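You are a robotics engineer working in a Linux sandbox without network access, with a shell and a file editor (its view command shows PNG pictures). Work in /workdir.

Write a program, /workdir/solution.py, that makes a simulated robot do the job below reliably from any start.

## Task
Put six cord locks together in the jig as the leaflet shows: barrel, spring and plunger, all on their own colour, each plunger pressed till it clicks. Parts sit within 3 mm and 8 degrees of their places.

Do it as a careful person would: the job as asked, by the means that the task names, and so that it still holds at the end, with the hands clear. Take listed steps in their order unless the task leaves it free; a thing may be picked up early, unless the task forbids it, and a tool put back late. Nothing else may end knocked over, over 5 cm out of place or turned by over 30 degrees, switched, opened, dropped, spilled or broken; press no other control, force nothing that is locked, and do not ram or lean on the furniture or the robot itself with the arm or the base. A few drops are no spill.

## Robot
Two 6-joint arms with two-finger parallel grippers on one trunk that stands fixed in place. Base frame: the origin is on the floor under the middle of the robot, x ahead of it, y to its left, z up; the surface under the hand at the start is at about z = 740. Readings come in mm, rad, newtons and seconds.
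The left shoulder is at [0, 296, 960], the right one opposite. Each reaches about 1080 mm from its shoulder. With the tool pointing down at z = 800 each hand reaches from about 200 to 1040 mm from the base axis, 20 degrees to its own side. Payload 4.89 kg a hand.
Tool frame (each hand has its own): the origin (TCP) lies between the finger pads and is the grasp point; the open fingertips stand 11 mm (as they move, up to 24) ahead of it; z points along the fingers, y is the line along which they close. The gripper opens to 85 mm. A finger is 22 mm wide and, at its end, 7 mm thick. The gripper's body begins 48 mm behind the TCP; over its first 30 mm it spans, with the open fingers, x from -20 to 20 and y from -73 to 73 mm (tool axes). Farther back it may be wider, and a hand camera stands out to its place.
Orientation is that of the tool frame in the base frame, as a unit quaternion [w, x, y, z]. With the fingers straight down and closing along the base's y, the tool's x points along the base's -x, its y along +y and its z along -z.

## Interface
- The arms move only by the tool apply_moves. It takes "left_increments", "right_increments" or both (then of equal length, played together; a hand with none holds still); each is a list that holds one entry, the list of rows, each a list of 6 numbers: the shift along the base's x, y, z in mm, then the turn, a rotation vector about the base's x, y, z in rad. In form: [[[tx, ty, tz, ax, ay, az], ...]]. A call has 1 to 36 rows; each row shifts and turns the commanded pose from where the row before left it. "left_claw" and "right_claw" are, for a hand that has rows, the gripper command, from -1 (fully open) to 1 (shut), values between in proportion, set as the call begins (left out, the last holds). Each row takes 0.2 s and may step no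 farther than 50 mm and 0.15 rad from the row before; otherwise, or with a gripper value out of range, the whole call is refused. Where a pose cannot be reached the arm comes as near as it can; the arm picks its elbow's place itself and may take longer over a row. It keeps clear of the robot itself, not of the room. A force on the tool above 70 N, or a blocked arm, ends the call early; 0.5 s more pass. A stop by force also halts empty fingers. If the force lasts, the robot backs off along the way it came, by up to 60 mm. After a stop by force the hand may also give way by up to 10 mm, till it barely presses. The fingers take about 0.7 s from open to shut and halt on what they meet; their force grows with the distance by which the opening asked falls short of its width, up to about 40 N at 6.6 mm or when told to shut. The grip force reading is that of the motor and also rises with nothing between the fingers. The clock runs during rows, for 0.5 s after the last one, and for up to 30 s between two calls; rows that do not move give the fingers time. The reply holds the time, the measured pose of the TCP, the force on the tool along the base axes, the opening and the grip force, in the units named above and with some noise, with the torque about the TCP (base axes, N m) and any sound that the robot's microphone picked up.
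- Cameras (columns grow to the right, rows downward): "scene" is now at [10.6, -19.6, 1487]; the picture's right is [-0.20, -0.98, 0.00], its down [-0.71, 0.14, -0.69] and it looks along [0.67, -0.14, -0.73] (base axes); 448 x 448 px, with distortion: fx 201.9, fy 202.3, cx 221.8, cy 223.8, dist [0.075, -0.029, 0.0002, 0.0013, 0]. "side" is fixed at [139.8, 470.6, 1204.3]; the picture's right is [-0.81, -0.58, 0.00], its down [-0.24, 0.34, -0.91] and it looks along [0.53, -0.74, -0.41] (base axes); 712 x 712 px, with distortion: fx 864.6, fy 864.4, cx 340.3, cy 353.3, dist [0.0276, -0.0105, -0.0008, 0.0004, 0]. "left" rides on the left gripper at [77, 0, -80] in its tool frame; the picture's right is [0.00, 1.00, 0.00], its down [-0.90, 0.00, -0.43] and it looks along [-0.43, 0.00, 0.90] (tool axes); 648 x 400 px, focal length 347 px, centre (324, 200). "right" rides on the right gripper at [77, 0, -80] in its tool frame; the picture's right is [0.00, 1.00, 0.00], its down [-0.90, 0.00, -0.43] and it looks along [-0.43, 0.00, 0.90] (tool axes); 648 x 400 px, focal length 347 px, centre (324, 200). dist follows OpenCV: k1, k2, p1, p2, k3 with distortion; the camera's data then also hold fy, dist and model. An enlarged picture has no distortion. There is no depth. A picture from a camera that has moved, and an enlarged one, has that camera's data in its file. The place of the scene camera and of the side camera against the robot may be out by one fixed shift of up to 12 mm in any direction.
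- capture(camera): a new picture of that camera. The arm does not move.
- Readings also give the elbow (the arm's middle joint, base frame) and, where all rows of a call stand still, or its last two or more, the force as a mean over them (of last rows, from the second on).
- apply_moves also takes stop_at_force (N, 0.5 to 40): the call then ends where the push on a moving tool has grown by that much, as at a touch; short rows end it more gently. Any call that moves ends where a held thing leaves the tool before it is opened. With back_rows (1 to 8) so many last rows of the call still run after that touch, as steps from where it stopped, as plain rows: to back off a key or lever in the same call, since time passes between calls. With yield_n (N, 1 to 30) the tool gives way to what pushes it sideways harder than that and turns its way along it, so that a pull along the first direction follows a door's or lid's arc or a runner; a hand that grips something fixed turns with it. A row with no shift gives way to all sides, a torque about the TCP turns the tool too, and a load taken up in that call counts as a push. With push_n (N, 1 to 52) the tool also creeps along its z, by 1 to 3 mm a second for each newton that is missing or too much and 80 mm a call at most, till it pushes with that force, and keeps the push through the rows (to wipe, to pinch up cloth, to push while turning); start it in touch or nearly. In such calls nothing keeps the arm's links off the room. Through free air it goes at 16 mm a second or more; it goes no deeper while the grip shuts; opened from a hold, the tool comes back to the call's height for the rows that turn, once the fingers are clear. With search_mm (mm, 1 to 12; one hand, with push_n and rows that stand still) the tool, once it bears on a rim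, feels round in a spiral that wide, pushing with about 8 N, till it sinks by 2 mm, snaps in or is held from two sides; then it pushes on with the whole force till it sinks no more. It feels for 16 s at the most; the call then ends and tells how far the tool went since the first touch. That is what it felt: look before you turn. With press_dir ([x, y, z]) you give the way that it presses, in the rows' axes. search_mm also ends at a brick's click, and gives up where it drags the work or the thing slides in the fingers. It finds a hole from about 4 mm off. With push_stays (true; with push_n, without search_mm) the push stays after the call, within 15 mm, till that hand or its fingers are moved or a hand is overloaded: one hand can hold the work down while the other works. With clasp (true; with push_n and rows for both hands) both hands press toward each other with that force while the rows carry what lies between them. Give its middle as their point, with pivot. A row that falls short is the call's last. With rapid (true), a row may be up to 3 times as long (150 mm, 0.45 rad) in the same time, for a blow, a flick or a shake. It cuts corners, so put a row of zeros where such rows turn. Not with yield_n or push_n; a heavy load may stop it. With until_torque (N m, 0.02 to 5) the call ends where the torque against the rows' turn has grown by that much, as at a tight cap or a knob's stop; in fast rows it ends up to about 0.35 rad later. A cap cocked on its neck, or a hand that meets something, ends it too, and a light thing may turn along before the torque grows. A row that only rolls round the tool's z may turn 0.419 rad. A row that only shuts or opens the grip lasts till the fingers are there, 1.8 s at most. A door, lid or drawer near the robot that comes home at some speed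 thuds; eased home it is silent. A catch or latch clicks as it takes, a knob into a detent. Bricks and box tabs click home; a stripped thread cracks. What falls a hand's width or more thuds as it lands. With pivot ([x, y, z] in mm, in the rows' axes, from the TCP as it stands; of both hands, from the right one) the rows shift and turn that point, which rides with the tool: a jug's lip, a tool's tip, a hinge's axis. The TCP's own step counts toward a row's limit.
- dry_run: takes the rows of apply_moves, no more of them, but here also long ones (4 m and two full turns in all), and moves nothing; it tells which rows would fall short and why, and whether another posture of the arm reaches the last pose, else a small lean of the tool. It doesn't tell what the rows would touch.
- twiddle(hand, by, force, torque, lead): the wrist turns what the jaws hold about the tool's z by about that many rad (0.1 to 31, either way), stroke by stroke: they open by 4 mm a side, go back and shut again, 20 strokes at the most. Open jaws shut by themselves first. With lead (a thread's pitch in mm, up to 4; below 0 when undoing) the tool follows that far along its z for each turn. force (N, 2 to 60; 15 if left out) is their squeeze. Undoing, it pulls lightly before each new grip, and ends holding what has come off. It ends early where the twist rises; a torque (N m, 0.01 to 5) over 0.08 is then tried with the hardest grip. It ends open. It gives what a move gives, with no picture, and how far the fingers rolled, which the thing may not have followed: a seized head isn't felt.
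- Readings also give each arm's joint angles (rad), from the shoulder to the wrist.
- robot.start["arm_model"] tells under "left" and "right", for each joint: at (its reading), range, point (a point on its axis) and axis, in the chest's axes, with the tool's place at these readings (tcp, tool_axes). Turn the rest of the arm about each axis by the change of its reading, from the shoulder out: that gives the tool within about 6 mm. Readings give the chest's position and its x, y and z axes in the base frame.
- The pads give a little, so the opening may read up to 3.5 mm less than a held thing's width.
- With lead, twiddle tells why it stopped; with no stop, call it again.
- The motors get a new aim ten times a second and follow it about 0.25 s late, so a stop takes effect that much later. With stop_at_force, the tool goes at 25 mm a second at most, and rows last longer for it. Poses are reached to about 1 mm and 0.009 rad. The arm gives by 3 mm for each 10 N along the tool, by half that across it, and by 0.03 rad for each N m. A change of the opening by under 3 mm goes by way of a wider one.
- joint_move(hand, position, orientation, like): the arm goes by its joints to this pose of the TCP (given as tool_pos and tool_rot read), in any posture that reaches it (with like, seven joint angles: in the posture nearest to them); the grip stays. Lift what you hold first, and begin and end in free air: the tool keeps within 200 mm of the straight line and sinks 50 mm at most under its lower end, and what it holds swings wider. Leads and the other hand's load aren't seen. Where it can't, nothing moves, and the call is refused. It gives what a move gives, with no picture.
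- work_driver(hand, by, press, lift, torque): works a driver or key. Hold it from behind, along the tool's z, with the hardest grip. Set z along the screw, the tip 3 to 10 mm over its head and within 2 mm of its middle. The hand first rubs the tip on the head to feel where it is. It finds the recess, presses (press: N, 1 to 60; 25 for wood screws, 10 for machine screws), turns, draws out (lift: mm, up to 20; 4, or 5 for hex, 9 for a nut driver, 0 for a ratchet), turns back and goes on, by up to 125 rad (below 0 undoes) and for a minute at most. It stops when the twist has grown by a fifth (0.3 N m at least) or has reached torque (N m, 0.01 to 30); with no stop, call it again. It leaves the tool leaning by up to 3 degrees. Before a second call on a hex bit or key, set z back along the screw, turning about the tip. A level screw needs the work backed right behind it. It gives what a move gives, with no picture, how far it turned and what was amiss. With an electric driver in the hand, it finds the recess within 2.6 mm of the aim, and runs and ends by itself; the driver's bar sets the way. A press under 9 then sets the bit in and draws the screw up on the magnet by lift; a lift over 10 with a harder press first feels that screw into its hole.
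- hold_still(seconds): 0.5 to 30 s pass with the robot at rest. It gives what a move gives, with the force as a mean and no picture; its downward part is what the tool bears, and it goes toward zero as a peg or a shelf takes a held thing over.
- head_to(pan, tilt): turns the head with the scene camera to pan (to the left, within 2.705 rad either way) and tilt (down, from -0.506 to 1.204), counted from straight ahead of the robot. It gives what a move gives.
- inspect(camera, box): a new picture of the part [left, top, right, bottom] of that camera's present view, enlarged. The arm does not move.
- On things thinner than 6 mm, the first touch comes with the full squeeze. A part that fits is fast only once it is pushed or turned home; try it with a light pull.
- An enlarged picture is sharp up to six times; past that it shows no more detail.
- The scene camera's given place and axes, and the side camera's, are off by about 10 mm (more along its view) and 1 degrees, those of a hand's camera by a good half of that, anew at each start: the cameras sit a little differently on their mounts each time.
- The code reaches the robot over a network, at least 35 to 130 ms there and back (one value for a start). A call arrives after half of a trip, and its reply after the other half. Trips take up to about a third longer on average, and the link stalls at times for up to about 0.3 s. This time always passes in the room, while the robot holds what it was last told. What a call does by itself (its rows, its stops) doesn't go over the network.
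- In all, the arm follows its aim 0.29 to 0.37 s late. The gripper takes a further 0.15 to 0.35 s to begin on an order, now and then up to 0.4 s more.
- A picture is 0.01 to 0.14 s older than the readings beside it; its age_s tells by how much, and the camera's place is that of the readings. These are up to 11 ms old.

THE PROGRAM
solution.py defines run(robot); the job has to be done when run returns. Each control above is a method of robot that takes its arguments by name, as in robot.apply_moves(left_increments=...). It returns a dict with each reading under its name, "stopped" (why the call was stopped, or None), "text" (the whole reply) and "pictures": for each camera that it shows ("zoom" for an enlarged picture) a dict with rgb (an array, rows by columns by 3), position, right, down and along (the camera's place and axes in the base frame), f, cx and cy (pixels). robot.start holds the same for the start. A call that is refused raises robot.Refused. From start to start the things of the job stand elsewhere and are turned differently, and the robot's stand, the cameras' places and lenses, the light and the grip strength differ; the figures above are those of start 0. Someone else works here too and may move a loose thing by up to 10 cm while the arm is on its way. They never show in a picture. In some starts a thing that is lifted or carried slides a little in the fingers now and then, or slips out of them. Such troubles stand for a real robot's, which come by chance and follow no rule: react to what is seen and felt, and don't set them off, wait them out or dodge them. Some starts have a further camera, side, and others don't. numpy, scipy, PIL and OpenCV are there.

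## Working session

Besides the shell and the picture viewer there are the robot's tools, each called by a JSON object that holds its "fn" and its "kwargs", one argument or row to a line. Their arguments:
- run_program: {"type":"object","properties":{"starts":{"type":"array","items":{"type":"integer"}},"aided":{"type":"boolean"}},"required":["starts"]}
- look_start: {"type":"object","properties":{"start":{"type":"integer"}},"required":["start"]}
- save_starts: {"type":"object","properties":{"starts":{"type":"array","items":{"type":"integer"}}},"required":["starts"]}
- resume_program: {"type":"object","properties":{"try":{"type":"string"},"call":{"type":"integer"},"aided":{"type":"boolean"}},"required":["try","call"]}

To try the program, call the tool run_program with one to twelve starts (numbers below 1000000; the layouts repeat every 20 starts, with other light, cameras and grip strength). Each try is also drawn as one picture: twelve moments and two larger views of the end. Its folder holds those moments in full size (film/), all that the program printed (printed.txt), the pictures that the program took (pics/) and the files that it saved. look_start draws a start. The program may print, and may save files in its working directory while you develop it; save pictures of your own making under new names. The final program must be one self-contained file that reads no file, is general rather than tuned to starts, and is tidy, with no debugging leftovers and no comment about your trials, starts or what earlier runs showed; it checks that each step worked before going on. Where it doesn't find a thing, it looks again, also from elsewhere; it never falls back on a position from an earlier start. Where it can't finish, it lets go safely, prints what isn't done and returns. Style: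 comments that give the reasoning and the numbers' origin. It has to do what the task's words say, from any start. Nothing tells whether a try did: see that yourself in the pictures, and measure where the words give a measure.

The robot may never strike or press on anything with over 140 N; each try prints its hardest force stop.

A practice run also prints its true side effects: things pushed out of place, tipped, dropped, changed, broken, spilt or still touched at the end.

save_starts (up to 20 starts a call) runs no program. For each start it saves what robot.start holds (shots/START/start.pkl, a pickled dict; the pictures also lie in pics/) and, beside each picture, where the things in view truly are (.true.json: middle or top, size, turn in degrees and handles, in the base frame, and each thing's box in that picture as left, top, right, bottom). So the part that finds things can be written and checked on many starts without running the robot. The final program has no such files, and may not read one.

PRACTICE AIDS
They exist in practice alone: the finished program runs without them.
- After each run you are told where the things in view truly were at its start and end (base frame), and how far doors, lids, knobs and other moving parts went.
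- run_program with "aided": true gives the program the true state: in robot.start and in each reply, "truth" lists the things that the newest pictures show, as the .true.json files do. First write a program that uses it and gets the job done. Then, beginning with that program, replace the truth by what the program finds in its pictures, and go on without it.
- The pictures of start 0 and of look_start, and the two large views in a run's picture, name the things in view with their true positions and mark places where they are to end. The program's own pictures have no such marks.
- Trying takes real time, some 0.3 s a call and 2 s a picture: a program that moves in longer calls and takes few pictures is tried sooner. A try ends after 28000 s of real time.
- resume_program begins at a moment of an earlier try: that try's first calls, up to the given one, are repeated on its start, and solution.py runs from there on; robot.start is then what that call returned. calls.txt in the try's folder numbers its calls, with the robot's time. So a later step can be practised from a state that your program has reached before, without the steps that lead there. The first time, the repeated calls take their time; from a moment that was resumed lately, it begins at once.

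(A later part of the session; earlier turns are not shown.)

```bash
cd /workdir; cat src/10_base.py src/20_hand.py src/30_jig.py
```

```text
"""Put six cord locks together in the jig: all barrels, then all springs, then all plungers.

The right hand does the work and its camera does the looking. Lengths are in mm, angles in rad,
forces in N. A pose is a 4 x 4 matrix in the base frame. Sizes of the jig, the parts and the
gripper come from the robot's description or were measured in rectified close-up pictures.
"""
from collections import Counter
from dataclasses import dataclass
from functools import cache, cached_property
from itertools import product

import cv2
import numpy as np
from scipy.fft import irfft2, next_fast_len, rfft2
from scipy.ndimage import distance_transform_edt, map_coordinates
from scipy.spatial.transform import Rotation

DEG = np.pi / 180
UP = np.array([0.0, 0.0, 1.0])
NOMINAL_TABLE = 740.0  # from the robot's description; the calibration measures the true height

# The jig's own frame lies on the table under its middle: x away from the robot, y along the labels.
JIG_HALF = (52.0, 78.0)
JIG_TOP = 16.0
POCKET_FLOOR = 6.0
POCKET_ROWS = (-26.0, 26.0)
POCKET_COLUMNS = (-52.0, 0.0, 52.0)
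LABEL_HALF = (6.25, 21.1)


class Stuck(Exception):
    """The job cannot go on."""


# ---------------------------------------------------------------------------------------- geometry

def unit(vectors):
    return vectors / np.linalg.norm(vectors, axis=-1, keepdims=True)


def pose_of(position=(0, 0, 0), turn=(0, 0, 0)):
    """The pose at a position, turned by a rotation vector."""
    pose = np.eye(4)
    pose[:3, :3] = Rotation.from_rotvec(turn).as_matrix()
    pose[:3, 3] = position
    return pose


def flat_pose(x, y, z, yaw):
    return pose_of((x, y, z), yaw * UP)


def yaw_of(pose):
    return np.arctan2(pose[1, 0], pose[0, 0])


def to_world(pose, points):
    return np.asarray(points, float) @ pose[:3, :3].T + pose[:3, 3]


def to_local(pose, points):
    return (np.asarray(points, float) - pose[:3, 3]) @ pose[:3, :3]


def shifted(pose, shift):
    return pose_of(shift) @ pose


def step_between(start, end):
    """Shift and rotation vector, in the base's axes, that lead from one pose to the other."""
    turn = Rotation.from_matrix(end[:3, :3] @ start[:3, :3].T).as_rotvec()
    return np.r_[end[:3, 3] - start[:3, 3], turn]


def tool_pose(position, yaw, lean=(0, 0)):
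    """Fingers down, the camera on the side opposite to `yaw`, then leant about a level axis."""
    return pose_of(position, (*lean, 0)) @ flat_pose(0, 0, 0, yaw) @ np.diag([-1.0, 1, -1, 1])


def yaw_and_lean(pose):
    """The inverse of tool_pose."""
    axis = np.cross(-UP, pose[:3, 2])
    lean = axis / np.sinc(np.arccos(np.clip(-pose[2, 2], -1, 1)) / np.pi)
    upright = pose_of(turn=-lean) @ pose
    return np.arctan2(-upright[1, 0], -upright[0, 0]), lean[:2]


def wrapped(angle, period=2 * np.pi):
    return (angle + period / 2) % period - period / 2


def lattice(xs, ys, zs):
    return np.stack(np.meshgrid(xs, ys, zs, indexing="ij"), -1).reshape(-1, 3)


def within(reach, step):
    """Values from -reach to reach."""
    return np.arange(-reach, reach + step / 2, step)


def rectangle_edges(half, spacing, corner):
    """Points along a level rectangle, leaving out its corners, and their outward normals."""
    points, normals = [], []
    for axis, side in product((0, 1), (-1, 1)):
        reach = half[1 - axis] - corner
        for along in np.linspace(-reach, reach, int(2 * reach / spacing) + 2):
            point, normal = np.zeros(3), np.zeros(3)
            point[axis], point[1 - axis], normal[axis] = side * half[axis], along, side
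            points.append(point)
            normals.append(normal)
    return np.array(points), np.array(normals)


def robust_fit(misfit, spread, softnesses):
    """The changes, each expected within its `spread`, that bring `misfit(changes)` nearest zero.

    One Gauss-Newton step is made for each softness; errors well above it count as outliers.
    """
    changes = np.zeros(len(spread))
    for softness in softnesses:
        errors = misfit(changes * spread)
        slopes = np.array([misfit((changes + nudge) * spread) - errors for nudge in np.eye(len(spread)) / 100]) * 100
        weighted = slopes / (softness ** 2 + errors ** 2)
        changes -= np.linalg.solve(weighted @ slopes.T + np.eye(len(spread)), weighted @ errors + changes)
    return changes * spread
# ------------------------------------------------------------------------------ cameras and the arm

# The hand camera's nominal place in the tool frame: (77, 0, -80), pitched 25.5 degrees inward.
CAMERA = pose_of((77, 0, -80), (0, -25.5 * DEG, 0)) @ flat_pose(0, 0, 0, 90 * DEG)
FOCAL, FRAME = 347.1, np.array([648, 400])
OPEN = 85.0


def tip_depth(opening):
    """How far the fingertips stand ahead of the TCP; measured by touching a table with them."""
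    return float(np.interp(opening, (0, 20, 30, 43, 61, 85), (24.2, 24.2, 23.6, 22, 18.8, 11)))


def finger_boxes(opening):
    """Pads, the ribs behind them, knuckles and palm as (low corner, high corner) in the tool frame, on the +y side."""
    y, z = opening / 2, tip_depth(opening)
    return [((-11, y, z - 38), (11, y + 7, z)),
            ((-7, y + 7, z - 38), (7, y + 14, z - 7)),
            ((-14, y, z - 52), (14, y + 22, z - 36)),
            ((-20, 0, -78), (20, 52 + opening / 4, z - 52))]


@cache
def hand_points(opening):
    """Points that fill the gripper and its camera, in the tool frame; closest at the fingertips."""
    boxes = finger_boxes(opening) + [((-55, 0, -125), (100, 25, -78))]
    half = np.vstack([list(product(*(np.linspace(a, b, int((b - a) / spacing) + 2) for a, b in zip(*box))))
                      for box, spacing in zip(boxes, (3.7, 7.5, 12, 16, 26))])
    return np.vstack([half, half * (1, -1, 1)])


def blurred(image, sigma):
    return cv2.GaussianBlur(image, (0, 0), sigma)


class Picture:
    """A picture without distortion and the pose of its camera."""

    def __init__(self, shot):
        self.rgb = shot["rgb"]
        self.focal = shot["f"]
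        self.centre = np.array([shot["cx"], shot["cy"]]) - 0.5  # counted from the first pixel's middle
        left, _, right = np.linalg.svd(np.column_stack([shot[k] for k in ("right", "down", "along")]))
        self.nominal = pose_of(shot["position"])
        self.nominal[:3, :3] = left @ right
        self.pose = self.nominal
        self.hidden = np.zeros(self.rgb.shape[:2], bool)
        self.balance = np.ones(3)

    @property
    def eye(self):
        return self.pose[:3, 3]

    def remount(self, error):
        """Allow for the camera sitting off its nominal place by a shift and a rotation vector."""
        self.pose = self.nominal @ pose_of(error[:3], error[3:])

    def pixels(self, points):
        local = to_local(self.pose, points)
        return local[..., :2] / np.maximum(local[..., 2:], 1) * self.focal + self.centre

    def on_level(self, pixels, z):
        """Where the rays through these pixels meet the level plane at height z."""
        flat = (np.asarray(pixels, float) - self.centre) / self.focal
        rays = flat @ self.pose[:3, :2].T + self.pose[:3, 2]
        return self.eye + rays * (z - self.eye[2]) / rays[..., 2:]

    def scale(self, point):
        """Pixels for each mm at a point."""
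        return self.focal / to_local(self.pose, point)[2]

    def sample(self, image, points):
        """An image of this picture's size, read at a 2-D array of points; NaN where it is unseen."""
        where = self.pixels(points).astype(np.float32)
        known = image.astype(np.float32)
        known[self.hidden] = np.nan
        return cv2.remap(known, where, None, cv2.INTER_LINEAR, borderValue=(np.nan,) * 3)

    def hide(self, points, margin):
        """Mark what a convex body covers, and `margin` mm round it, as unseen."""
        if to_local(self.pose, points)[:, 2].min() > 10:
            outline = cv2.convexHull(self.pixels(points).round().astype(np.int32))
            mask = cv2.fillConvexPoly(np.zeros(self.hidden.shape, np.uint8), outline, 1)
            cv2.polylines(mask, [outline], True, 1, int(2 * margin * self.scale(points.mean(0))) + 3)
            self.hidden |= mask > 0

    def hide_fingers(self, tool, opening):
        for (low, high), side in product(finger_boxes(opening), (-1, 1)):
            self.hide(to_world(tool, np.array(list(product(*zip(low, high)))) * (1, side, 1)), 0.7)

    @cached_property
    def shades(self):
        """The logarithms of red, green and blue, balanced, as shares of the picture's usual brightness."""
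        rgb = blurred((self.rgb * self.balance).astype(np.float32), 0.7) + 6  # 6: the grain
        return np.log(rgb / np.median(rgb.max(2)[~self.hidden]))


class Linkage:
    """Where the right arm's joints lie for a pose of the tool, in the posture that it starts in."""

    def __init__(self, start):
        model = start["arm_model"]["right"]
        base, _, _, elbow, wrist, knuckle, flange = np.array(model["point"]) + start["chest position"]
        across, outward, along = model["axis"][1], -np.array(model["axis"][5]), model["tool_axes"][2]
        tcp = np.add(model["tcp"], start["chest position"])
        self.base = base
        self.upper_arm = np.linalg.norm(np.cross(elbow - base, across))
        self.forearm = np.linalg.norm(wrist - elbow)
        self.wrist_offset = np.linalg.norm(knuckle - wrist)
        self.tool_offset = (knuckle - base) @ across
        self.wrist_length = abs((flange - knuckle) @ outward)
        self.tool_length = (tcp - knuckle) @ along
        self.roll_limit = model["range"][6][1] - 0.1

    def solve(self, tool):
        """The last joint's angle and the links as (end, end, radius); None if out of reach."""
        along = tool[:3, 2]
        hub = tool[:3, 3] - self.tool_length * along
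        x, y, _ = hub - self.base
        if np.hypot(x, y) < self.tool_offset + 90:
            return None
        pan = np.arctan2(y, x) - np.arcsin(self.tool_offset / np.hypot(x, y))
        across = np.array([-np.sin(pan), np.cos(pan), 0])
        outward = unit(np.cross(along, across))
        knuckle = hub - self.wrist_length * outward
        wrist = knuckle - self.wrist_offset * across
        shoulder = self.base + ((wrist - self.base) @ across) * across
        span = np.linalg.norm(wrist - shoulder)
        # Nearly stretched or folded, the arm moves badly: keep 12 mm and about 10 degrees away.
        if not 190 < span < self.upper_arm + self.forearm - 12:
            return None
        line = (wrist - shoulder) / span
        reach = (span ** 2 + self.upper_arm ** 2 - self.forearm ** 2) / (2 * span)
        elbow = shoulder + reach * line + np.sqrt(self.upper_arm ** 2 - reach ** 2) * np.cross(line, across)
        roll = np.arctan2(-tool[:3, 0] @ np.cross(outward, along), -tool[:3, 0] @ outward)
        # The housings are those of a UR5e: 40 mm in radius, 55 at the elbow, 20 mm past each joint.
        links = [(elbow + 20 * across, elbow + 140 * across, 58), (elbow, wrist, 42),
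                 (wrist - 20 * across, knuckle, 42), (knuckle - 20 * outward, hub, 42),
                 (hub - 20 * along, tool[:3, 3] - 118 * along, 43)]
        return (roll, links) if abs(roll) < self.roll_limit else None

    def path(self, start, end):
        """Poses from start to end, one for each row; the hand never rolls through its end stop."""
        (yaw0, lean0), (yaw1, lean1) = yaw_and_lean(start), yaw_and_lean(end)
        turn = wrapped(yaw1 - yaw0)
        ends = self.solve(start), self.solve(end)
        if None not in ends:
            roll = ends[1][0] - ends[0][0]
            turn = roll + wrapped(turn - roll)
        shift = end[:3, 3] - start[:3, 3]
        # 35 mm and 0.13 rad for each row keep within the controller's 50 mm and 0.15 rad.
        rows = max(np.linalg.norm(shift) / 35, (abs(turn) + np.linalg.norm(lean1 - lean0)) / 0.13)
        return [tool_pose(start[:3, 3] + t * shift, yaw0 + t * turn, lean0 + t * (lean1 - lean0))
                for t in np.linspace(0, 1, int(rows) + 2)[1:]]


class Hand:
    """The right hand. Each move starts from the measured pose, which takes out the joints' play."""

    def __init__(self, robot):
        self.robot = robot
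        self.reply = robot.start
        self.linkage = Linkage(robot.start)
        self.mount_error = np.zeros(6)
        self.balance = np.ones(3)
        self.heard = ""

    @property
    def pose(self):
        w, x, y, z = self.reply["right_tool_rot"]
        return pose_of(self.reply["right_tool_pos"], Rotation.from_quat([x, y, z, w]).as_rotvec())

    @property
    def opening(self):
        return self.reply["right_width"]

    @property
    def force(self):
        return np.array(self.reply["right_force"])

    def send(self, rows, **options):
        """Play rows, 36 to a call. Tells whether they all ran without a stop."""
        rows = np.array(rows, float).tolist()
        for first in range(0, len(rows), 36):
            self.reply = self.robot.apply_moves(right_increments=[rows[first:first + 36]], **options)
            self.heard += str(self.reply.get("heard", ""))
            if self.reply["stopped"]:
                return False
        return True

    def follow(self, *legs, rest=0, **options):
        """Go along paths, with a still row between them so that no corner is cut."""
        rows, last = [], self.pose
        for leg in legs:
            rows += [step_between(a, b) for a, b in zip([last] + leg, leg)] + [np.zeros(6)]
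            last = leg[-1]
        return self.send(rows[:-1] + [np.zeros(6)] * rest, **options)

    def move(self, goal, **options):
        return self.follow(self.linkage.path(self.pose, goal), **options)

    def settle(self, position, tolerance):
        """Trim the position. The arm moves in steps of 1 mm, so a close fit takes several tries."""
        for _ in range(12):
            error = position - self.pose[:3, 3]
            if np.all(abs(error) < (tolerance, tolerance, tolerance + 0.4)):
                break
            self.send([np.r_[np.clip(0.7 * error, -20, 20), 0, 0, 0]])

    def feel(self, shift, force, step):
        """Creep by a shift, `step` mm to a row. Tells whether a push of `force` stopped it."""
        count = int(np.linalg.norm(shift) / step) + 1
        return not self.send([np.r_[shift, 0, 0, 0] / count] * count, stop_at_force=force)

    def set_opening(self, width):
        """The command is linear in the opening: 1 is shut, 0 is 42 mm, -1 is fully open."""
        self.send([np.zeros(6)], right_claw=float(np.clip(1 - width / 41.8, -1, 1)))

    def picture(self, point=None, span=None):
        """A picture from the hand at rest; with a point, enlarged to `span` mm high round it."""
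        if point is None:
            shot = self.robot.capture(camera="right")["pictures"]["right"]
        else:
            local = to_local(self.pose @ CAMERA @ pose_of(*np.split(self.mount_error, 2)), point)
            half = FRAME / 2 * np.clip(span * FOCAL / local[2] / FRAME[1], 1 / 6, 1)
            middle = np.clip(FRAME / 2 + FOCAL * local[:2] / local[2], half, FRAME - half)
            box = np.r_[middle - half, middle + half].round().astype(int).tolist()
            shot = self.robot.inspect(camera="right", box=box)["pictures"]["zoom"]
        picture = Picture(shot)
        # The picture's axes are finer than the tool's quaternion, but its position strays by about
        # 1 mm from the tool's readings, by which the hand is steered; so that is taken from them.
        tool = picture.nominal @ np.linalg.inv(CAMERA)
        tool[:3, 3] = self.pose[:3, 3]
        picture.nominal = tool @ CAMERA
        picture.balance = self.balance
        picture.remount(self.mount_error)
        picture.hide_fingers(tool, self.opening)
        return picture


def viewing_pose(turned, point, distance, across=0):
    """The tool, turned as given, placed to show a point clear of the fingers, `across` pixels aside."""
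    seen = to_world(turned @ CAMERA, distance * unit(np.array([across, -50, FOCAL])))
    return shifted(turned, point - seen)
# ------------------------------------------------------------------- the jig and the camera's mount

def level_grid(frame, x_range, y_range, z, cell):
    """Base-frame points of a level grid in a frame; the rows run along its x."""
    x, y = np.meshgrid(np.arange(*x_range, cell), np.arange(*y_range, cell), indexing="ij")
    return to_world(frame, np.stack([x, y, np.full_like(x, z)], -1))


def match_pattern(sample, pattern, frame, reach, yaws, cell):
    """Slide and turn a level pattern near a frame. Gives the best correlation and its pose.

    `sample(points)` tells what is seen at points, `pattern(x, y)` what is expected within 100 mm
    of the pattern's middle. Both give NaN where they have nothing to say.
    """
    span = (-reach - 100, reach + 100 + cell / 2)
    seen = sample(level_grid(frame, span, span, 0, cell))
    known = np.isfinite(seen).astype(np.float32)
    seen = np.nan_to_num(seen)
    near = level_grid(np.eye(4), (-100, 100 + cell / 2), (-100, 100 + cell / 2), 0, cell)
    best = (0.0, frame)
    for yaw in yaws:
        expected = pattern(*to_local(flat_pose(0, 0, 0, yaw), near)[..., :2].transpose(2, 0, 1))
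        used = np.isfinite(expected).astype(np.float32)
        expected = np.nan_to_num(expected).astype(np.float32)
        n, a, b, aa, bb, ab = (cv2.matchTemplate(u, v, cv2.TM_CCORR).astype(float) for u, v in (
            (known, used), (seen, used), (known, expected),
            (seen ** 2, used), (known, expected ** 2), (seen, expected)))
        spread = np.sqrt(np.maximum((n * aa - a * a) * (n * bb - b * b), 0)) + 1e-3 * n * n + 1
        score = np.where(n > 0.6 * used.sum(), (n * ab - a * b) / spread * np.sqrt(abs(n) / used.sum()), 0)
        row, column = np.unravel_index(score.argmax(), score.shape)
        if score[row, column] > best[0]:
            best = (score[row, column], frame @ flat_pose(row * cell - reach, column * cell - reach, 0, yaw))
    return best


def pocket_distance(x, y):
    """How far places on the jig lie outside the nearest pocket, an oval of 28.4 by 20.4."""
    column = y - 52 * np.clip(np.round(y / 52), -1, 1)
    return np.hypot(abs(x) - POCKET_ROWS[1], np.maximum(abs(column) - 4, 0)) - 10.2


def jig_pattern(x, y):
    """The jig's top in the darkest colour channel: a pale plate, dark pockets and labels, wood."""
    pocket = pocket_distance(x, y) < 0.8
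    sticker = (abs(x) < LABEL_HALF[0]) & (abs(wrapped(y, 52)) < LABEL_HALF[1])
    plate = (abs(x) < JIG_HALF[0]) & (abs(y) < JIG_HALF[1])
    around = (abs(x) < JIG_HALF[0] + 14) & (abs(y) < JIG_HALF[1] + 6)
    return np.where(around, plate & ~pocket & ~sticker, np.nan)


def match_jig(picture, jig, reach, yaws, cell):
    """Look for the jig near a guess of its pose. Gives (correlation, pose)."""
    score, top = match_pattern(lambda points: picture.sample(picture.rgb.min(2), points), jig_pattern,
                               shifted(jig, JIG_TOP * UP), reach, yaws, cell)
    return score, shifted(top, -JIG_TOP * UP)


def find_edges(picture, image, pixels, normals, reach):
    """Where an image falls most steeply along each normal, within `reach` pixels, and by how much."""
    steps = np.arange(-np.ceil(reach) - 2, np.ceil(reach) + 2.1, 0.5)
    line = (pixels[:, None] + steps[:, None] * normals[:, None])[..., ::-1].transpose(2, 0, 1)
    known = np.where(picture.hidden, np.nan, image.astype(np.float32))
    profile = map_coordinates(known, line, order=1, cval=np.nan)
    fall = profile[:, :-6] - profile[:, 6:]  # over 3 pixels, the width of a blurred edge
    peak = np.nan_to_num(fall, nan=-np.inf).argmax(1).clip(2, fall.shape[1] - 3)
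    before, at, after = (fall[np.arange(len(fall)), peak + k] for k in (-2, 0, 2))
    offset = steps[peak + 3] + np.clip((after - before) / (2 * np.maximum(2 * at - before - after, 1e-6)), -1, 1)
    found = np.isfinite(offset) & (at >= np.maximum(before, after))
    return pixels + np.nan_to_num(offset)[:, None] * normals, np.where(found, at, 0)


def jig_edges(picture, jig, reach):
    """The labels' edges and the plate's skyline in a picture: (jig points, pixels, normals)."""
    rim, outward = rectangle_edges(JIG_HALF, 5, 3)
    skyline = np.sum((to_local(jig, picture.eye) - rim) * outward, 1) < -15  # no side face shows there
    sticker, normals = rectangle_edges(LABEL_HALF, 2, 3)
    points = np.vstack([rim[skyline]] + [sticker + (0, y, 0) for y in POCKET_COLUMNS]) + JIG_TOP * UP
    darker = np.vstack([outward[skyline]] + [-normals] * 3)
    pixels = picture.pixels(to_world(jig, points))
    tangent = picture.pixels(to_world(jig, points + np.cross(UP, darker))) - pixels
    normals = unit(tangent[:, ::-1] * (1, -1))
    normals *= np.sign(np.sum(normals * (picture.pixels(to_world(jig, points + darker)) - pixels), 1))[:, None]
    found, fall = find_edges(picture, picture.rgb.min(2), pixels, normals, reach * picture.scale(jig[:3, 3]))
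    clear = fall > 0.4 * np.percentile(fall, 80)
    return points[clear], found[clear], normals[clear]


def solve_mount(pictures, jig):
    """The camera's mount error and the jig's pose from several views. Also the misfit, in pixels.

    A mount error turns with the hand while the jig stays, so views at several yaws and tilts
    tell the two apart.
    """
    matches = [(picture, *match_jig(picture, jig, 20, np.arange(-4, 4.1) * DEG, 1.0)) for picture in pictures]
    sightings = [(picture, jig_edges(picture, seen, 2.0)) for picture, score, seen in matches if score > 0.5]
    if len(sightings) < len(pictures):
        return np.zeros(6), jig, np.inf

    def misfit(changes):
        errors = []
        for view, (points, found, normals) in sightings:
            view.remount(changes[:6])
            errors.append(np.sum((view.pixels(to_world(jig @ flat_pose(*changes[6:]), points)) - found) * normals, 1))
        return np.concatenate(errors)

    spread = np.array([6, 6, 6, DEG, DEG, DEG, 20, 20, 10, 4 * DEG])  # the mount is off by 6 mm, 1 degree
    for _ in range(2):
        changes = robust_fit(misfit, spread, np.geomspace(8, 0.4, 12))
        typical = np.median(abs(misfit(changes)))
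        sightings = [(view, jig_edges(view, jig @ flat_pose(*changes[6:]), 1.0)) for view, _ in sightings]
    return changes[:6], jig @ flat_pose(*changes[6:]), typical


def spot_jig(robot):
    """The jig's pose to within 40 mm, from the head camera; the head turns until it shows."""
    ahead = flat_pose(600, -100, NOMINAL_TABLE, 0)
    for pan in (None, -0.4, 0.0, 0.4):
        if pan is not None:
            robot.head_to(pan=pan, tilt=0.9)
        shot = robot.inspect(camera="scene", box=[74, 74, 374, 374])["pictures"]["zoom"]
        score, jig = match_jig(Picture(shot), ahead, 400, np.arange(-30, 31, 5) * DEG, 4.0)
        if score > 0.55:
            return jig
    raise Stuck("the jig is nowhere in view")


def calibrate(hand, jig):
    """Measure the hand camera's mount and colour cast on the jig. Gives its pose and a picture."""
    for distance in (210, 240, 190):
        hand.move(viewing_pose(tool_pose((0, 0, 0), 0), jig[:3, 3], distance + 100), rest=2)
        _, jig = match_jig(hand.picture(), jig, 80, np.arange(-8, 8.1, 2) * DEG, 2.0)
        middle, pictures = to_world(jig, JIG_TOP * UP), []
        for yaw, tilt, across in ((-90, 15, 0), (-90, -15, 0), (90, -15, 0), (90, 15, 0),
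                                  (0, -15, 0), (0, 10, 150), (0, 10, -150), (0, 15, 0)):
            turned = flat_pose(0, 0, 0, yaw * DEG) @ tool_pose((0, 0, 0), 0, (0, tilt * DEG))
            hand.move(viewing_pose(turned, middle, distance, across), rest=2)
            pictures.append(hand.picture(middle, 170))
        mount_error, measured, misfit = solve_mount(pictures, jig)
        if misfit < 0.6:
            picture = pictures[-1]
            bare = to_world(measured, list(product((-45, -11, 11, 45), (-72, -26, 26, 72), [JIG_TOP])))
            plate = np.nanmedian(picture.sample(picture.rgb, bare[None])[0], 0)
            hand.mount_error, hand.balance = mount_error, plate.mean() / plate
            picture.balance = hand.balance
            return measured, picture
    raise Stuck("the jig could not be measured")
```

```bash
cd /workdir; cat src/40_parts.py src/45_seeing.py src/50_bench.py; cat tools/rec.py
```

```text
# ------------------------------------------------------------------------- the parts and their poses

def oval(length, width, z):
    """Points round a level oval with flat sides; it is a circle if length and width are equal."""
    angles = (np.arange(32) + 0.5) * np.pi / 16
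    x = np.cos(angles) * width / 2 + np.sign(np.cos(angles)) * (length - width) / 2
    return np.c_[x, np.sin(angles) * width / 2, np.full(32, z)]


class Shape:
    """Oval slabs (length, width, bottom, top, chamfer) about a part's middle; z is up in the lock."""

    def __init__(self, name, *slabs, cord, grip, seated):
        self.name, self.slabs = name, slabs
        self.cord = cord  # the height of the 7 mm hole for the cord
        self.grip = grip  # how far down the fingertips best reach
        self.seated = seated  # the height of its middle over the table when it is in its place
        self.length, self.width, _, self.top, _ = slabs[-1]
        self.hulls = [np.vstack([oval(length - 2 * inset, width - 2 * inset, z) for inset, z in (
            (chamfer, bottom), (0, bottom + chamfer), (0, top - chamfer), (chamfer, top))])
            for length, width, bottom, top, chamfer in slabs]
        self.points = np.vstack(self.hulls)
        self.radius = np.linalg.norm(self.points, axis=1).max()


BARREL = Shape("barrel", (28, 20, -18, 18, 1.0), cord=6.3, grip=15, seated=24)
SPRING = Shape("spring", (9.4, 9.4, -10, 10, 0.3), cord=None, grip=8, seated=18)
PLUNGER = Shape("plunger", (21, 13, -14, 8, 1.0), (25, 17, 6, 14, 1.0), cord=-7, grip=9, seated=43)
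STEPS = (BARREL, SPRING, PLUNGER)
RIM = BARREL.seated + BARREL.top
COLOURS = ("red", "blue", "black")

# The middle of the spring's wire: a right-handed helix of seven turns, the outer two closed.
COIL = np.array([(4.25 * np.cos(2 * np.pi * turn), 4.25 * np.sin(2 * np.pi * turn),
                  np.interp(turn, (-3.5, -2.5, 2.5, 3.5), (-9.55, -8.85, 8.85, 9.55))) for turn in within(3.5, 1 / 24)])


@dataclass(eq=False)
class Part:
    shape: Shape
    colour: str
    pose: np.ndarray
    parked: bool = False  # whether the hand has stood it on a free place

    def __str__(self):
        return f"{self.colour} {self.shape.name}"

    @property
    def middle(self):
        return self.pose[:3, 3]

    @property
    def foot(self):
        return to_world(self.pose, self.shape.points)[:, 2].min()

    @property
    def tilt(self):
        return np.arccos(np.clip(self.pose[2, 2], -1, 1))

    def at(self, pose):
        return Part(self.shape, self.colour, pose)

    def distance(self, points):
        """How far points lie outside the part."""
        x, y, z = np.moveaxis(to_local(self.pose, points), -1, 0)
        return np.min([slab_distance(np.hypot(np.maximum(abs(x) - (length - width) / 2, 0), y) - width / 2,
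                                     np.maximum(z - top, bottom - z))
                       for length, width, bottom, top, _ in self.shape.slabs], 0)

    def gap(self, other):
        """About how far apart two parts are; below zero where they overlap."""
        return min(a.distance(np.vstack([b.middle, to_world(b.pose, b.shape.points)])).min()
                   for a, b in ((self, other), (other, self)))

    def turned(self, turn):
        """The part, turned about its middle by a rotation vector in its own axes."""
        return self.at(self.pose @ pose_of(turn=turn))


def slab_distance(beside, above):
    """The distance to a prism, from the distances beyond its side and beyond its end."""
    return np.hypot(np.maximum(beside, 0), np.maximum(above, 0)) + np.minimum(np.maximum(beside, above), 0)


def attitude(yaw, tilt):
    return flat_pose(0, 0, 0, yaw * DEG) @ pose_of(turn=(tilt * DEG, 0, 0))
# ---------------------------------------------------------------------------- seeing parts in pictures

# Support for a part: one in clear view has 0.8 to 1.1, a look-alike such as a pocket 0.65 at most.
LIKELY, ENOUGH, SURE = 0.5, 0.68, 0.8


def disc(diameter):
    return cv2.getStructuringElement(cv2.MORPH_ELLIPSE, (2 * int(diameter / 2) + 1,) * 2)


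def likeness(shades, colour):
    """How much each pixel looks like a part of this colour: 0 not at all, about 1 fully.

    Each ramp runs from the most that wood, trays and shadows show to the least that a part shows.
    """
    red, green, blue = np.moveaxis(shades, -1, 0)
    if colour == "red":
        return np.interp(red - green, (0.4, 0.8), (0, 1))
    if colour == "blue":
        return np.interp(blue - red, (0.1, 0.5), (0, 1))
    if colour == "black":  # dark and, unlike a shadow on wood, without a hue
        hue = np.ptp(shades, axis=-1)
        return np.interp(-shades.max(-1) - 0.7 * hue, (-0.3, 1.6), (0, 1.4)) * np.interp(hue, (0.35, 0.7), (1, 0))
    return 2 * (blue - red)  # steel has no colour of its own, but is bluer than what it lies on


def coils(shades, scale):
    """From 0 to 1, how much each pixel lies among thin lines, bluish or dark, at `scale` pixels a mm."""
    red, _, blue = cv2.split(np.exp(shades))
    lines = np.maximum(cv2.morphologyEx(blue, cv2.MORPH_TOPHAT, disc(5)),
                       cv2.morphologyEx(red, cv2.MORPH_BLACKHAT, disc(5)))
    lines = np.interp(lines, (0.06, 0.2), (0, 255)).astype(np.uint8)
    # Closing fills a spring's coil, 8 mm wide inside; opening then removes single lines such as edges.
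    filled = cv2.morphologyEx(lines, cv2.MORPH_CLOSE, disc(8.5 * scale))
    return cv2.morphologyEx(filled, cv2.MORPH_OPEN, disc(5 * scale)) / 255


def traits(shades, tint, contrast):
    """What a picture and a sketch are compared by: the edges' directions and the steps in a tint.

    Doubling an edge's angle makes it count the same whichever of its sides is the brighter, and its
    strength is capped, so that neither the light nor the background matters.
    """
    down, right = np.gradient(blurred(shades, 0.7).reshape(*tint.shape, -1), axis=(0, 1))
    strength = np.sum(down ** 2 + right ** 2, 2) + 0.08 ** 2  # 0.08 damps the grain
    layers = (np.sum(right ** 2 - down ** 2, 2) / strength, np.sum(2 * right * down, 2) / strength,
              0.7 * np.tanh((tint - blurred(tint, 5.7)) / contrast))
    return np.array([blurred(layer, 1.0) for layer in layers])


class Window:
    """A picture round a part, in cells of `cell` mm, with room for the part to be shifted."""

    def __init__(self, picture, part, shifts, cell):
        self.picture, self.half = picture, int(part.shape.radius / cell) + 11
        self.centre, self.zoom = picture.pixels(part.middle), 1 / (cell * picture.scale(part.middle))
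        steps = self.cells(part.middle + shifts).round().astype(int) - self.half
        self.places = tuple((steps - steps.min(0)).T[::-1])
        warp = np.c_[np.eye(2) * self.zoom, self.half - steps.min(0) - self.centre * self.zoom]
        size = [next_fast_len(int(span) + 2 * self.half, True) for span in np.ptp(steps, axis=0)]
        shades = cv2.warpAffine(blurred(picture.shades, 0.3 / self.zoom), warp, size, borderMode=cv2.BORDER_REPLICATE)
        self.seen = cv2.warpAffine(np.uint8(~picture.hidden), warp, size) > 0
        self.tint = likeness(shades, part.colour).astype(np.float32)
        self.traits = traits(shades, self.tint, 0.12) * self.seen
        self.spectrum = rfft2(self.traits)
        energy = cv2.blur(np.sum(self.traits ** 2, 0), (2 * self.half,) * 2, anchor=(0, 0))
        self.norms = np.sqrt(energy[self.places] + 1e-3)

    def cells(self, points):
        return (self.picture.pixels(points) - self.centre) * self.zoom + self.half

    def sketch(self, part):
        """The traits of a part as it would look from here, and the cells that it would cover."""
        def line(points):
            return (16 * self.cells(to_world(part.pose, points))).astype(np.int32)

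        shape, eye = part.shape, to_local(part.pose, self.picture.eye)
        canvas, cover = np.zeros((2, 2 * self.half, 2 * self.half), np.uint8)
        if shape is SPRING:
            canvas = cv2.polylines(cover, [line(COIL)], False, 100, 3, cv2.LINE_AA, 4)
        else:
            for hull in shape.hulls[::1 if eye[2] > 0 else -1]:  # the nearer slab is painted last
                faces = [(cover, hull, 100), (canvas, hull, 100), (canvas, hull[-32:] if eye[2] > 0 else hull[:32], 125)]
                side = np.copysign(shape.slabs[0][1] / 2, eye[1])
                if hull is shape.hulls[0] and eye[1] / side > 1:
                    faces.append((canvas, oval(7, 7, side)[:, (0, 2, 1)] + shape.cord * UP, 60))
                if shape is BARREL and eye[2] > shape.top:
                    faces.append((canvas, oval(22, 14, shape.top), 60))
                for image, points, shade in faces:
                    cv2.fillConvexPoly(image, cv2.convexHull(line(points)), shade, cv2.LINE_AA, 4)
        return traits(canvas / np.float32(100), cover / np.float32(100), 0.35), cover > 50

    def correlation(self, part):
        """For each of the shifts, how well a part fits."""
        drawn, size = self.sketch(part)[0], self.seen.shape
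        products = irfft2(np.sum(self.spectrum * rfft2(drawn, size).conj(), 0), size)
        return products[self.places] / (self.norms * np.linalg.norm(drawn) * 2 * self.half)


def ranked(pictures, parts, shifts, cell, floor=-np.inf):
    """Parts with one middle, each at the best of some shifts that leaves it over a floor; the best first."""
    windows = [Window(picture, parts[0], shifts, cell) for picture in pictures]
    fits = []
    for part in parts:
        scores = sum(window.correlation(part) for window in windows) - (part.foot + shifts[:, 2] < floor)
        fits.append((scores.max(), part.at(shifted(part.pose, shifts[scores.argmax()]))))
    return [part for _, part in sorted(fits, key=lambda fit: -fit[0])]


def fine_cell(part):
    """The size of the cells that show a part's details: a spring's wire is 0.8 mm thick."""
    return 0.21 if part.shape is SPRING else 0.35


def support(part, pictures):
    """How much of a part's sketch shows in some pictures: about 1 if it is there, and of its colour."""
    shares = []
    for picture in pictures:
        window = Window(picture, part, np.zeros((1, 3)), fine_cell(part))
        drawn, cover = window.sketch(part)
        size = len(cover)
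        seen, found = window.seen[:size, :size], window.traits[:2, :size, :size]
        common, edges = np.sum(drawn[:2] * found), np.sum(drawn[:2] ** 2, 0)
        expected = max(edges[seen].sum(), edges.sum() / 2)
        if part.shape is SPRING:  # its wire can be faint and print is bold, so the pattern counts more than its strength
            energy = np.sum(cv2.dilate(np.uint8(cover), disc(7)) * found ** 2)
            shares.append(2 * common / np.sqrt(expected * (energy + expected / 2)))
        else:
            shares.append(common / expected * (np.sum(window.tint[:size, :size][cover & seen] - 0.4) > 0))
    return np.mean(shares)


def refined(pictures, part, axes, steps, cell):
    """A part, turned about some of its axes by steps of so many degrees, and shifted, to fit better."""
    for step in steps:
        # Turned about its length, a spring changes its looks only slowly.
        turns = np.multiply(axes, step * DEG) * (1, 1, 6 if part.shape is SPRING else 1)
        part = ranked(pictures, [part.turned(turn) for turn in (np.zeros(3), *turns, *-turns)],
                      lattice(*[within(5 * cell, cell / 2)] * 3), cell)[0]
    return part


def recognise(pictures, colour, spot, floor):
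    """The part of a colour that fits best near a spot, over a floor's height, and its support."""
    shapes, reach, cell, rolls, leans = (BARREL, PLUNGER), 18, 1.0, (0, 90), (15, 40, 65, 115, 145, 180)
    if colour == "steel":
        shapes, reach, cell, rolls, leans = (SPRING,), 7, 0.25, (0, 90, 180, 270), (20, 45, 68)
    shifts = lattice(within(reach, reach / 14), within(reach, reach / 14), np.arange(3, 40, 0.6) + floor - spot[2])
    best, most = None, 0.0
    # Most parts stand and some lie; one that has fallen onto a rim or into a pocket may lean any way.
    for tilts, circle, axes, tries in (((0,), 90, [UP], 2), ((90,), 360, np.eye(3), 2), (leans, 360, np.eye(3), 4)):
        guesses = [Part(shape, colour, shifted(attitude(yaw, tilt) @ attitude(roll, 0), spot))
                   for shape, tilt, yaw, roll in product(shapes, tilts, range(0, circle, 18), rolls)]
        for part in ranked(pictures, guesses, shifts, cell, floor - 3)[:tries]:
            part = refined(pictures, part, axes, (8, 8, 5, 5), 0.7 * cell)
            part = refined(pictures, part, axes, (3, 2, 1.5, 1), fine_cell(part))
            if part.shape is BARREL and part.tilt > 0:  # its ends differ only in the details
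                part = ranked(pictures, [part, part.turned((np.pi, 0, 0))], np.zeros((1, 3)), fine_cell(part))[0]
            share = support(part, pictures) - 0.03 * (part.tilt > 0)  # a free tilt always fits a little better
            if share > most and part.foot > floor - 2.5:
                best, most = part, share
            if most > SURE:
                return best, most
    return best, most


def confirm(part, picture, tolerance):
    """A part, shifted level to fit a new picture; None unless it shows within `tolerance` mm."""
    found = ranked([picture], [part], lattice(within(4, 0.1), within(4, 0.1), 0), 0.21)[0]
    shows = support(found, [picture]) > LIKELY
    return found if shows and np.linalg.norm(found.middle - part.middle) < tolerance else None


def look_into(barrel, picture):
    """What a barrel holds, seen from above: "nothing", a "spring" in its well, or "something" else."""
    brightest, darkest = np.exp(picture.shades.max(2)), np.exp(picture.shades.min(2))
    bore = to_world(barrel.pose, lattice(within(7, 0.4), within(4.8, 0.4), BARREL.top))[None]
    rim = to_world(barrel.pose, oval(25, 17, BARREL.top))[None]
    # An open bore is at most half as bright as the rim; steel in it is paler than any of the plastics.
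    if np.median(picture.sample(brightest, bore)) > 0.75 * np.median(picture.sample(brightest, rim)):
        return "something"
    usual, pale = np.percentile(picture.sample(darkest, bore), (50, 95))
    if pale - usual < 0.26:
        return "nothing"
    # A spring in its well shows its whole top coil as a pale ring in the middle; a leaning one doesn't.
    coil = oval(8.4, 8.4, SPRING.seated - BARREL.seated + 9)
    rings = picture.sample(darkest, to_world(barrel.pose, coil + lattice(within(1.2, 0.2), within(1.2, 0.2), 0)[:, None]))
    return "spring" if np.percentile(rings, 15, axis=1).max() > (usual + pale) / 2 else "something"


def slide(held, before, after):
    """How far a part, given in the tool's frame, has slid between two pictures from the hand.

    The directions of edges are compared, as they stay when the light or the background changes.
    """
    def edges(picture, shifts):
        tool = picture.nominal @ np.linalg.inv(CAMERA)
        scale = picture.scale(to_world(tool, held.middle))
        image = cv2.GaussianBlur(np.log(picture.rgb.astype(np.float32) + 12), (0, 0), 0.12 * scale)
        slope = (np.gradient(image, axis=0) + 1j * np.gradient(image, axis=1)) * scale
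        doubled = np.sum(slope ** 2, 2) / (np.sum(abs(slope) ** 2, 2) + 0.16)  # 0.16 damps the grain
        image = np.dstack([doubled.real, doubled.imag])
        seen = picture.sample(image - cv2.GaussianBlur(image, (0, 0), scale), to_world(tool, face + shifts[:, None]))
        return unit(np.nan_to_num(seen).reshape(len(shifts), -1) + 1e-9)

    shape = held.shape
    if shape is SPRING:
        face = held.middle + lattice(0, within(3.5, 0.5), within(12, 0.3))
    else:
        face = held.middle + lattice(within(15, 0.3), within(12, 0.6), -shape.top)
        face = face[held.distance(face) < 0.8]
    shifts = lattice(within(6, 0.25), 0, within(6, 0.5))
    match = edges(after, shifts) @ edges(before, np.zeros((1, 3)))[0]
    return np.linalg.norm(shifts[match.argmax()]) if match.max() > 0.25 else np.inf
# ------------------------------------------------------------------------------- the map of the bench

CELL = 2.0
MAP_X, MAP_Y = (-380, 236), (-540, 500)  # the hand's range round the jig, in the jig's frame
CLUTTER_TOP = 15.0  # no tray's rim is higher
BLOCK = (34, 66, 14)  # half sizes and height of the wooden block with six holes
TABS = (14, 93, 6)  # the same for the tabs and screws that hold the jig down


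def block_pattern(x, y):
    """The wooden block is told from the table only by its holes: d 10, at pitches of 34 and 44."""
    hole = np.hypot(abs(x) - 17, y - 44 * np.clip(np.round(y / 44), -1, 1)) < 5
    return np.where((abs(x) < 30) & (abs(y) < 60), ~hole, np.nan)


def tints(picture):
    return picture.shades[..., ::2] - picture.shades[..., 1:2]


def mean_view(pictures, images, points):
    """The mean of what the pictures' images show at a 2-D array of points; NaN if none sees it."""
    seen = np.array([picture.sample(image, points) for picture, image in zip(pictures, images)])
    count = np.isfinite(seen).sum(0)
    return np.where(count > 0, np.nansum(seen, 0) / np.maximum(count, 1), np.nan).astype(np.float32)


def distance_map(mask):
    """The distance from each cell to a mask, in mm; below zero inside it."""
    return CELL * np.where(mask, 0.5 - distance_transform_edt(mask), distance_transform_edt(~mask) - 0.5)


def opened(mask, diameter):
    """A mask of cells without the bits that are narrower than `diameter` mm."""
    return cv2.morphologyEx(mask.astype(np.uint8), cv2.MORPH_OPEN, disc(diameter / CELL)) > 0


class Bench:
    """Where the parts are, and what else the hand has to keep clear of."""

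    def __init__(self, jig, overviews):
        self.jig, self.height, self.overviews = jig, jig[2, 3], overviews
        self.loose, self.seated = [], []
        beside = to_world(jig, rectangle_edges((70, 110), 4, 0)[0])[None]
        self.wood = np.nanmedian(mean_view(overviews, map(tints, overviews), beside)[0], 0)
        self.boxes = [(jig, (*JIG_HALF, JIG_TOP)), (jig, TABS)]
        x, y, _ = abs(to_local(jig, self.grid(0))).transpose(2, 0, 1)
        self.usual = dict.fromkeys(COLOURS + ("steel",), (x < 12) & (y < JIG_HALF[1]))  # the labels and their print
        self.map_table([])
        self.clutter = np.full(self.table.shape, 100.0)

    def add(self, part):
        """Note a loose part, if one was found. It replaces whatever was thought to be in its place."""
        if part is not None:
            self.loose = [other for other in self.loose if other.gap(part) > -2] + [part]
        return part is not None

    def grid(self, z):
        return level_grid(self.jig, MAP_X, MAP_Y, z, CELL)

    def read(self, field, points):
        cells = (to_local(self.jig, points)[..., :2] - (MAP_X[0], MAP_Y[0])) / CELL
        return map_coordinates(field, np.moveaxis(cells, -1, 0), order=1, mode="nearest")

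    def wood_share(self, pictures, z):
        """For each cell at a height, the share of the views that see bare wood through it."""
        images = []
        for picture in pictures:
            redder, bluer = abs(tints(picture) - self.wood).transpose(2, 0, 1)
            images.append((bluer < 0.17) & ((redder < 0.12) | (picture.rgb[..., 0] > 245)))  # red clips in sunlight
        return mean_view(pictures, images, self.grid(z))

    def map_table(self, pictures):
        """Find the table top. Where it ends, behind the jig or to its right, something tall may stand."""
        wood = ~opened(~opened(self.wood_share(self.overviews + pictures, 0) > 0.2, 10), 32)  # parts leave no bays
        x, y = np.arange(*MAP_X, CELL), np.arange(*MAP_Y, CELL)
        far = np.max(np.where(wood, x[:, None], -np.inf), 0)
        # The leaflet stands askew by up to 35 mm; wood that ends much nearer only ends at a tray.
        far = np.clip(far, np.median(far[abs(y) < 150]) - 35, x[-2])
        right = np.median(y[wood.argmax(1)][abs(x) < 100])
        low = (x[:, None] <= far) & (y >= right)
        self.table = low & np.maximum.accumulate(wood, 0)
        self.tall = distance_map(~low)
        # The leaflet leans back by 68 mm for each 100 of height; bottles and boxes stand beyond 215.
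        self.taller = distance_map((x[:, None] > np.clip(215, far, far + 60)) | (y < right))

    def leeway(self, points):
        """How near some points come to the wall, the leaflet or what stands beside it."""
        height = np.clip((points[:, 2] - self.height) / 100, 0, 1)
        return np.min((1 - height) * self.read(self.tall, points) + height * self.read(self.taller, points))

    def map_clutter(self, pictures):
        """Find the trays' rims, the block and whatever else is neither wood nor a known part."""
        for picture, part in product(pictures, self.loose):
            picture.hide(to_world(part.pose, part.shape.points), 2)
        self.usual = {colour: cv2.dilate(self.votes(pictures, colour), disc(3)) for colour in self.usual}
        del self.boxes[2:]
        wood = self.wood_share(pictures, 10)
        self.bare = distance_map(~(wood >= 0.3) | ~self.table)
        other = (wood < 0.3) & self.table & (self.box_distance(self.grid(0)) > 5)
        self.clutter = distance_map(opened(other, 6) & (self.bare > -16))  # farther in lies a tray's floor
        details = [picture.shades[..., 0] - blurred(picture.shades[..., 0], 10) for picture in pictures]
        score, block = match_pattern(lambda points: 100 * mean_view(pictures, details, points), block_pattern,
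                                     shifted(self.jig, BLOCK[2] * UP), 260, np.arange(-90, 90, 3) * DEG, CELL)
        if score > 0.6:
            self.boxes.append((shifted(block, -BLOCK[2] * UP), BLOCK))

    def votes(self, pictures, colour):
        """For each cell, how much the views agree that something of a colour is there."""
        if colour == "steel":  # seen from 250 mm, at about 1.2 pixels a mm
            images, sigma = [2.7 * coils(picture.shades, 1.2) for picture in pictures], 2.5
        else:
            images, sigma = [likeness(picture.shades, colour) for picture in pictures], 5
        return np.max([blurred(np.nan_to_num(mean_view(pictures, images, self.grid(z))), sigma / CELL)
                       for z in (8, 16, 24)], 0)

    def spots(self, pictures, colour):
        """Places that show something of a colour; first those where the last survey showed no such thing."""
        votes = self.votes(pictures, colour)
        news = votes - 0.6 * self.usual[colour]
        peaks = (votes > 0.4) & (news == cv2.dilate(news, disc(20 / CELL))) & self.table & (self.tall > 5)
        return self.grid(14)[peaks][np.argsort(-news[peaks])]

    def box_distance(self, points):
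        distances = []
        for pose, (half_x, half_y, top) in self.boxes:
            x, y, z = np.moveaxis(to_local(pose, points), -1, 0)
            distances.append(slab_distance(slab_distance(abs(x) - half_x, abs(y) - half_y), z - top))
        return np.min(distances, 0)

    def solid_distance(self, points):
        """How far points lie outside the block and the jig, with its pockets left out."""
        local = to_local(self.jig, points)
        return np.maximum(self.box_distance(points), np.minimum(-pocket_distance(*local.T[:2]).T, local[..., 2] - POCKET_FLOOR))

    def room(self, points, but=()):
        """How near each of some points comes to the jig, the clutter or a part, leaving out some parts."""
        distances = [self.solid_distance(points),
                     slab_distance(self.read(self.clutter, points), points[:, 2] - self.height - CLUTTER_TOP)]
        low, high = points.min(0) - 30, points.max(0) + 30
        distances += [part.distance(points) for part in self.loose + self.seated
                      if part not in but and np.all((low < part.middle) & (part.middle < high))]
        return np.min(distances, 0)
import pickle as _pickle, traceback as _traceback, builtins as _b, time as _time
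_out = None
_CAP = 1400
_said = [0]
_rec = None
def _fmt(v):
    if isinstance(v, (float, np.floating)): return '%.2f' % v
    if isinstance(v, np.ndarray): return '[' + ' '.join('%.1f' % x for x in v.ravel()) + ']'
    if isinstance(v, Part): return '%s %s t%.0f y%.1f' % (v, _fmt(v.middle), v.tilt / DEG, yaw_of(v.pose) / DEG)
    return str(v)
def log(*values):
    _out.write('%d ' % len(_rec.log) + ' '.join(map(_fmt, values)) + '\n'); _out.flush()
def print(*values):
    log('PRINT', *values); _said[0] += 1
    if _said[0] < 7 or str(values[0])[:3] in ('Not', 'All'): _b.print(len(_rec.log), ' '.join(map(_fmt, values))[:110])
class Recorder:
    def __init__(s, robot):
        s._r = robot; s.start = robot.start; s.Refused = robot.Refused; s.log = [('start', {}, s._pack(robot.start))]; s.calls = 0
    def _pack(s, r):
        r = dict(r)
        if r.get('pictures'):
            r['pictures'] = {k: dict(p, rgb=cv2.imencode('.png', p['rgb'], [cv2.IMWRITE_PNG_COMPRESSION, 1])[1]) for k, p in r['pictures'].items()}
        return r
    def __getattr__(s, name):
        def call(**kw):
            if len(s.log) > _CAP: raise RuntimeError('dev cap on calls')
            try: r = getattr(s._r, name)(**kw)
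            except s.Refused as e:
                s.log.append((name, kw, {'refused': str(e)})); raise
            s.log.append((name, kw, s._pack(r)))
            if r.get('stopped') and 'as was asked' not in r['stopped']: log('STOP', r['stopped'][:150])
            if r.get('heard') and r['heard'] != 'snap': log('HEARD', r['heard'])
            return r
        return call
_score = [0]
def _wrap(owner, name, after=None, before=None):
    d = globals() if owner is None else None
    f = d[name] if d else getattr(owner, name)
    def g(*a, **k):
        if before: before(*a, **k)
        r = f(*a, **k)
        if after: after(r, *a, **k)
        return r
    if d: d[name] = g
    else: setattr(owner, name, g)
def _keep(r, *a, **k): _score.append(r[0])
def _best():
    s = max(_score); _score[:] = [0]; return float(s)
_states = {}
def _state(job, *a):
    b = job.bench
    _states[len(_rec.log)] = _pickle.dumps(dict(loose=[(p.shape.name, p.colour, p.pose) for p in b.loose], locks=[(l.colour, l.pocket, l.has) for l in job.locks],
        mount=job.hand.mount_error, balance=job.hand.balance, jig=b.jig, boxes=b.boxes, wood=b.wood, table=b.table,
        **{k: getattr(b, k).astype(np.float16) for k in ('tall', 'taller', 'bare', 'clutter')}))
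_wrap(None, 'support', lambda r, *a: _score.append(r)); _wrap(None, 'recognise', lambda r, P, *a: len(P) > 2 and log('  4 views', r[0], r[1]))
_wrap(None, 'calibrate', lambda r, h, j: log('jig', r[0][:3, 3], yaw_of(r[0]) / DEG, h.mount_error[:3], h.mount_error[3:] / DEG))
_wrap(Job, 'examine', lambda r, s, spot, c: log('examine', c, spot, '->', r, _best()))
_wrap(None, 'confirm', lambda r, p, P, t: log('  confirm', p, '->', r and r.middle - p.middle, _best()))
_wrap(None, 'look_into', lambda r, *a: log('  into', r, _best()))
_wrap(Job, 'scoop', lambda r, s, p, t: log('  scooped'), lambda s, p, t: log('scoop', p, t[:3, 3]))
_wrap(Job, 'uncover', lambda r, *a: log('  uncover', r))
_wrap(None, 'slide', lambda r, *a: log('  slide', r))
_wrap(Job, 'take_stock', lambda r, s: log('stock', s.missing(), len(s.bench.loose), 'boxes', len(s.bench.boxes)))
_wrap(Job, 'advance', before=_state)
_wrap(Job, 'pick', lambda r, s, g: log('  held', s.held.middle, s.hand.opening), lambda s, g: log('pick', g.part, 'lean', yaw_and_lean(g.part.pose @ g.hold)[1] / DEG, 'hold', g.hold[:3, 3], g.width, g.opening, 'to', g.part.at(g.goal)))
_wrap(Job, 'insert', lambda r, s, shape, home: log('  insert', r, s.hand.pose[:3, 3] - home, s.hand.force, s.hand.opening, s.hand.heard))
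_run = run
def run(robot):
    global _rec, _out
    _out = open('dev.txt', 'w')
    _rec = Recorder(robot)
    try: _run(_rec)
    except Exception as e: log(_traceback.format_exc()); _b.print('CRASH', repr(e)[:150])
    finally: _pickle.dump(_rec.log, open('log.pkl', 'wb')); _pickle.dump(_states, open('states.pkl', 'wb'))
```

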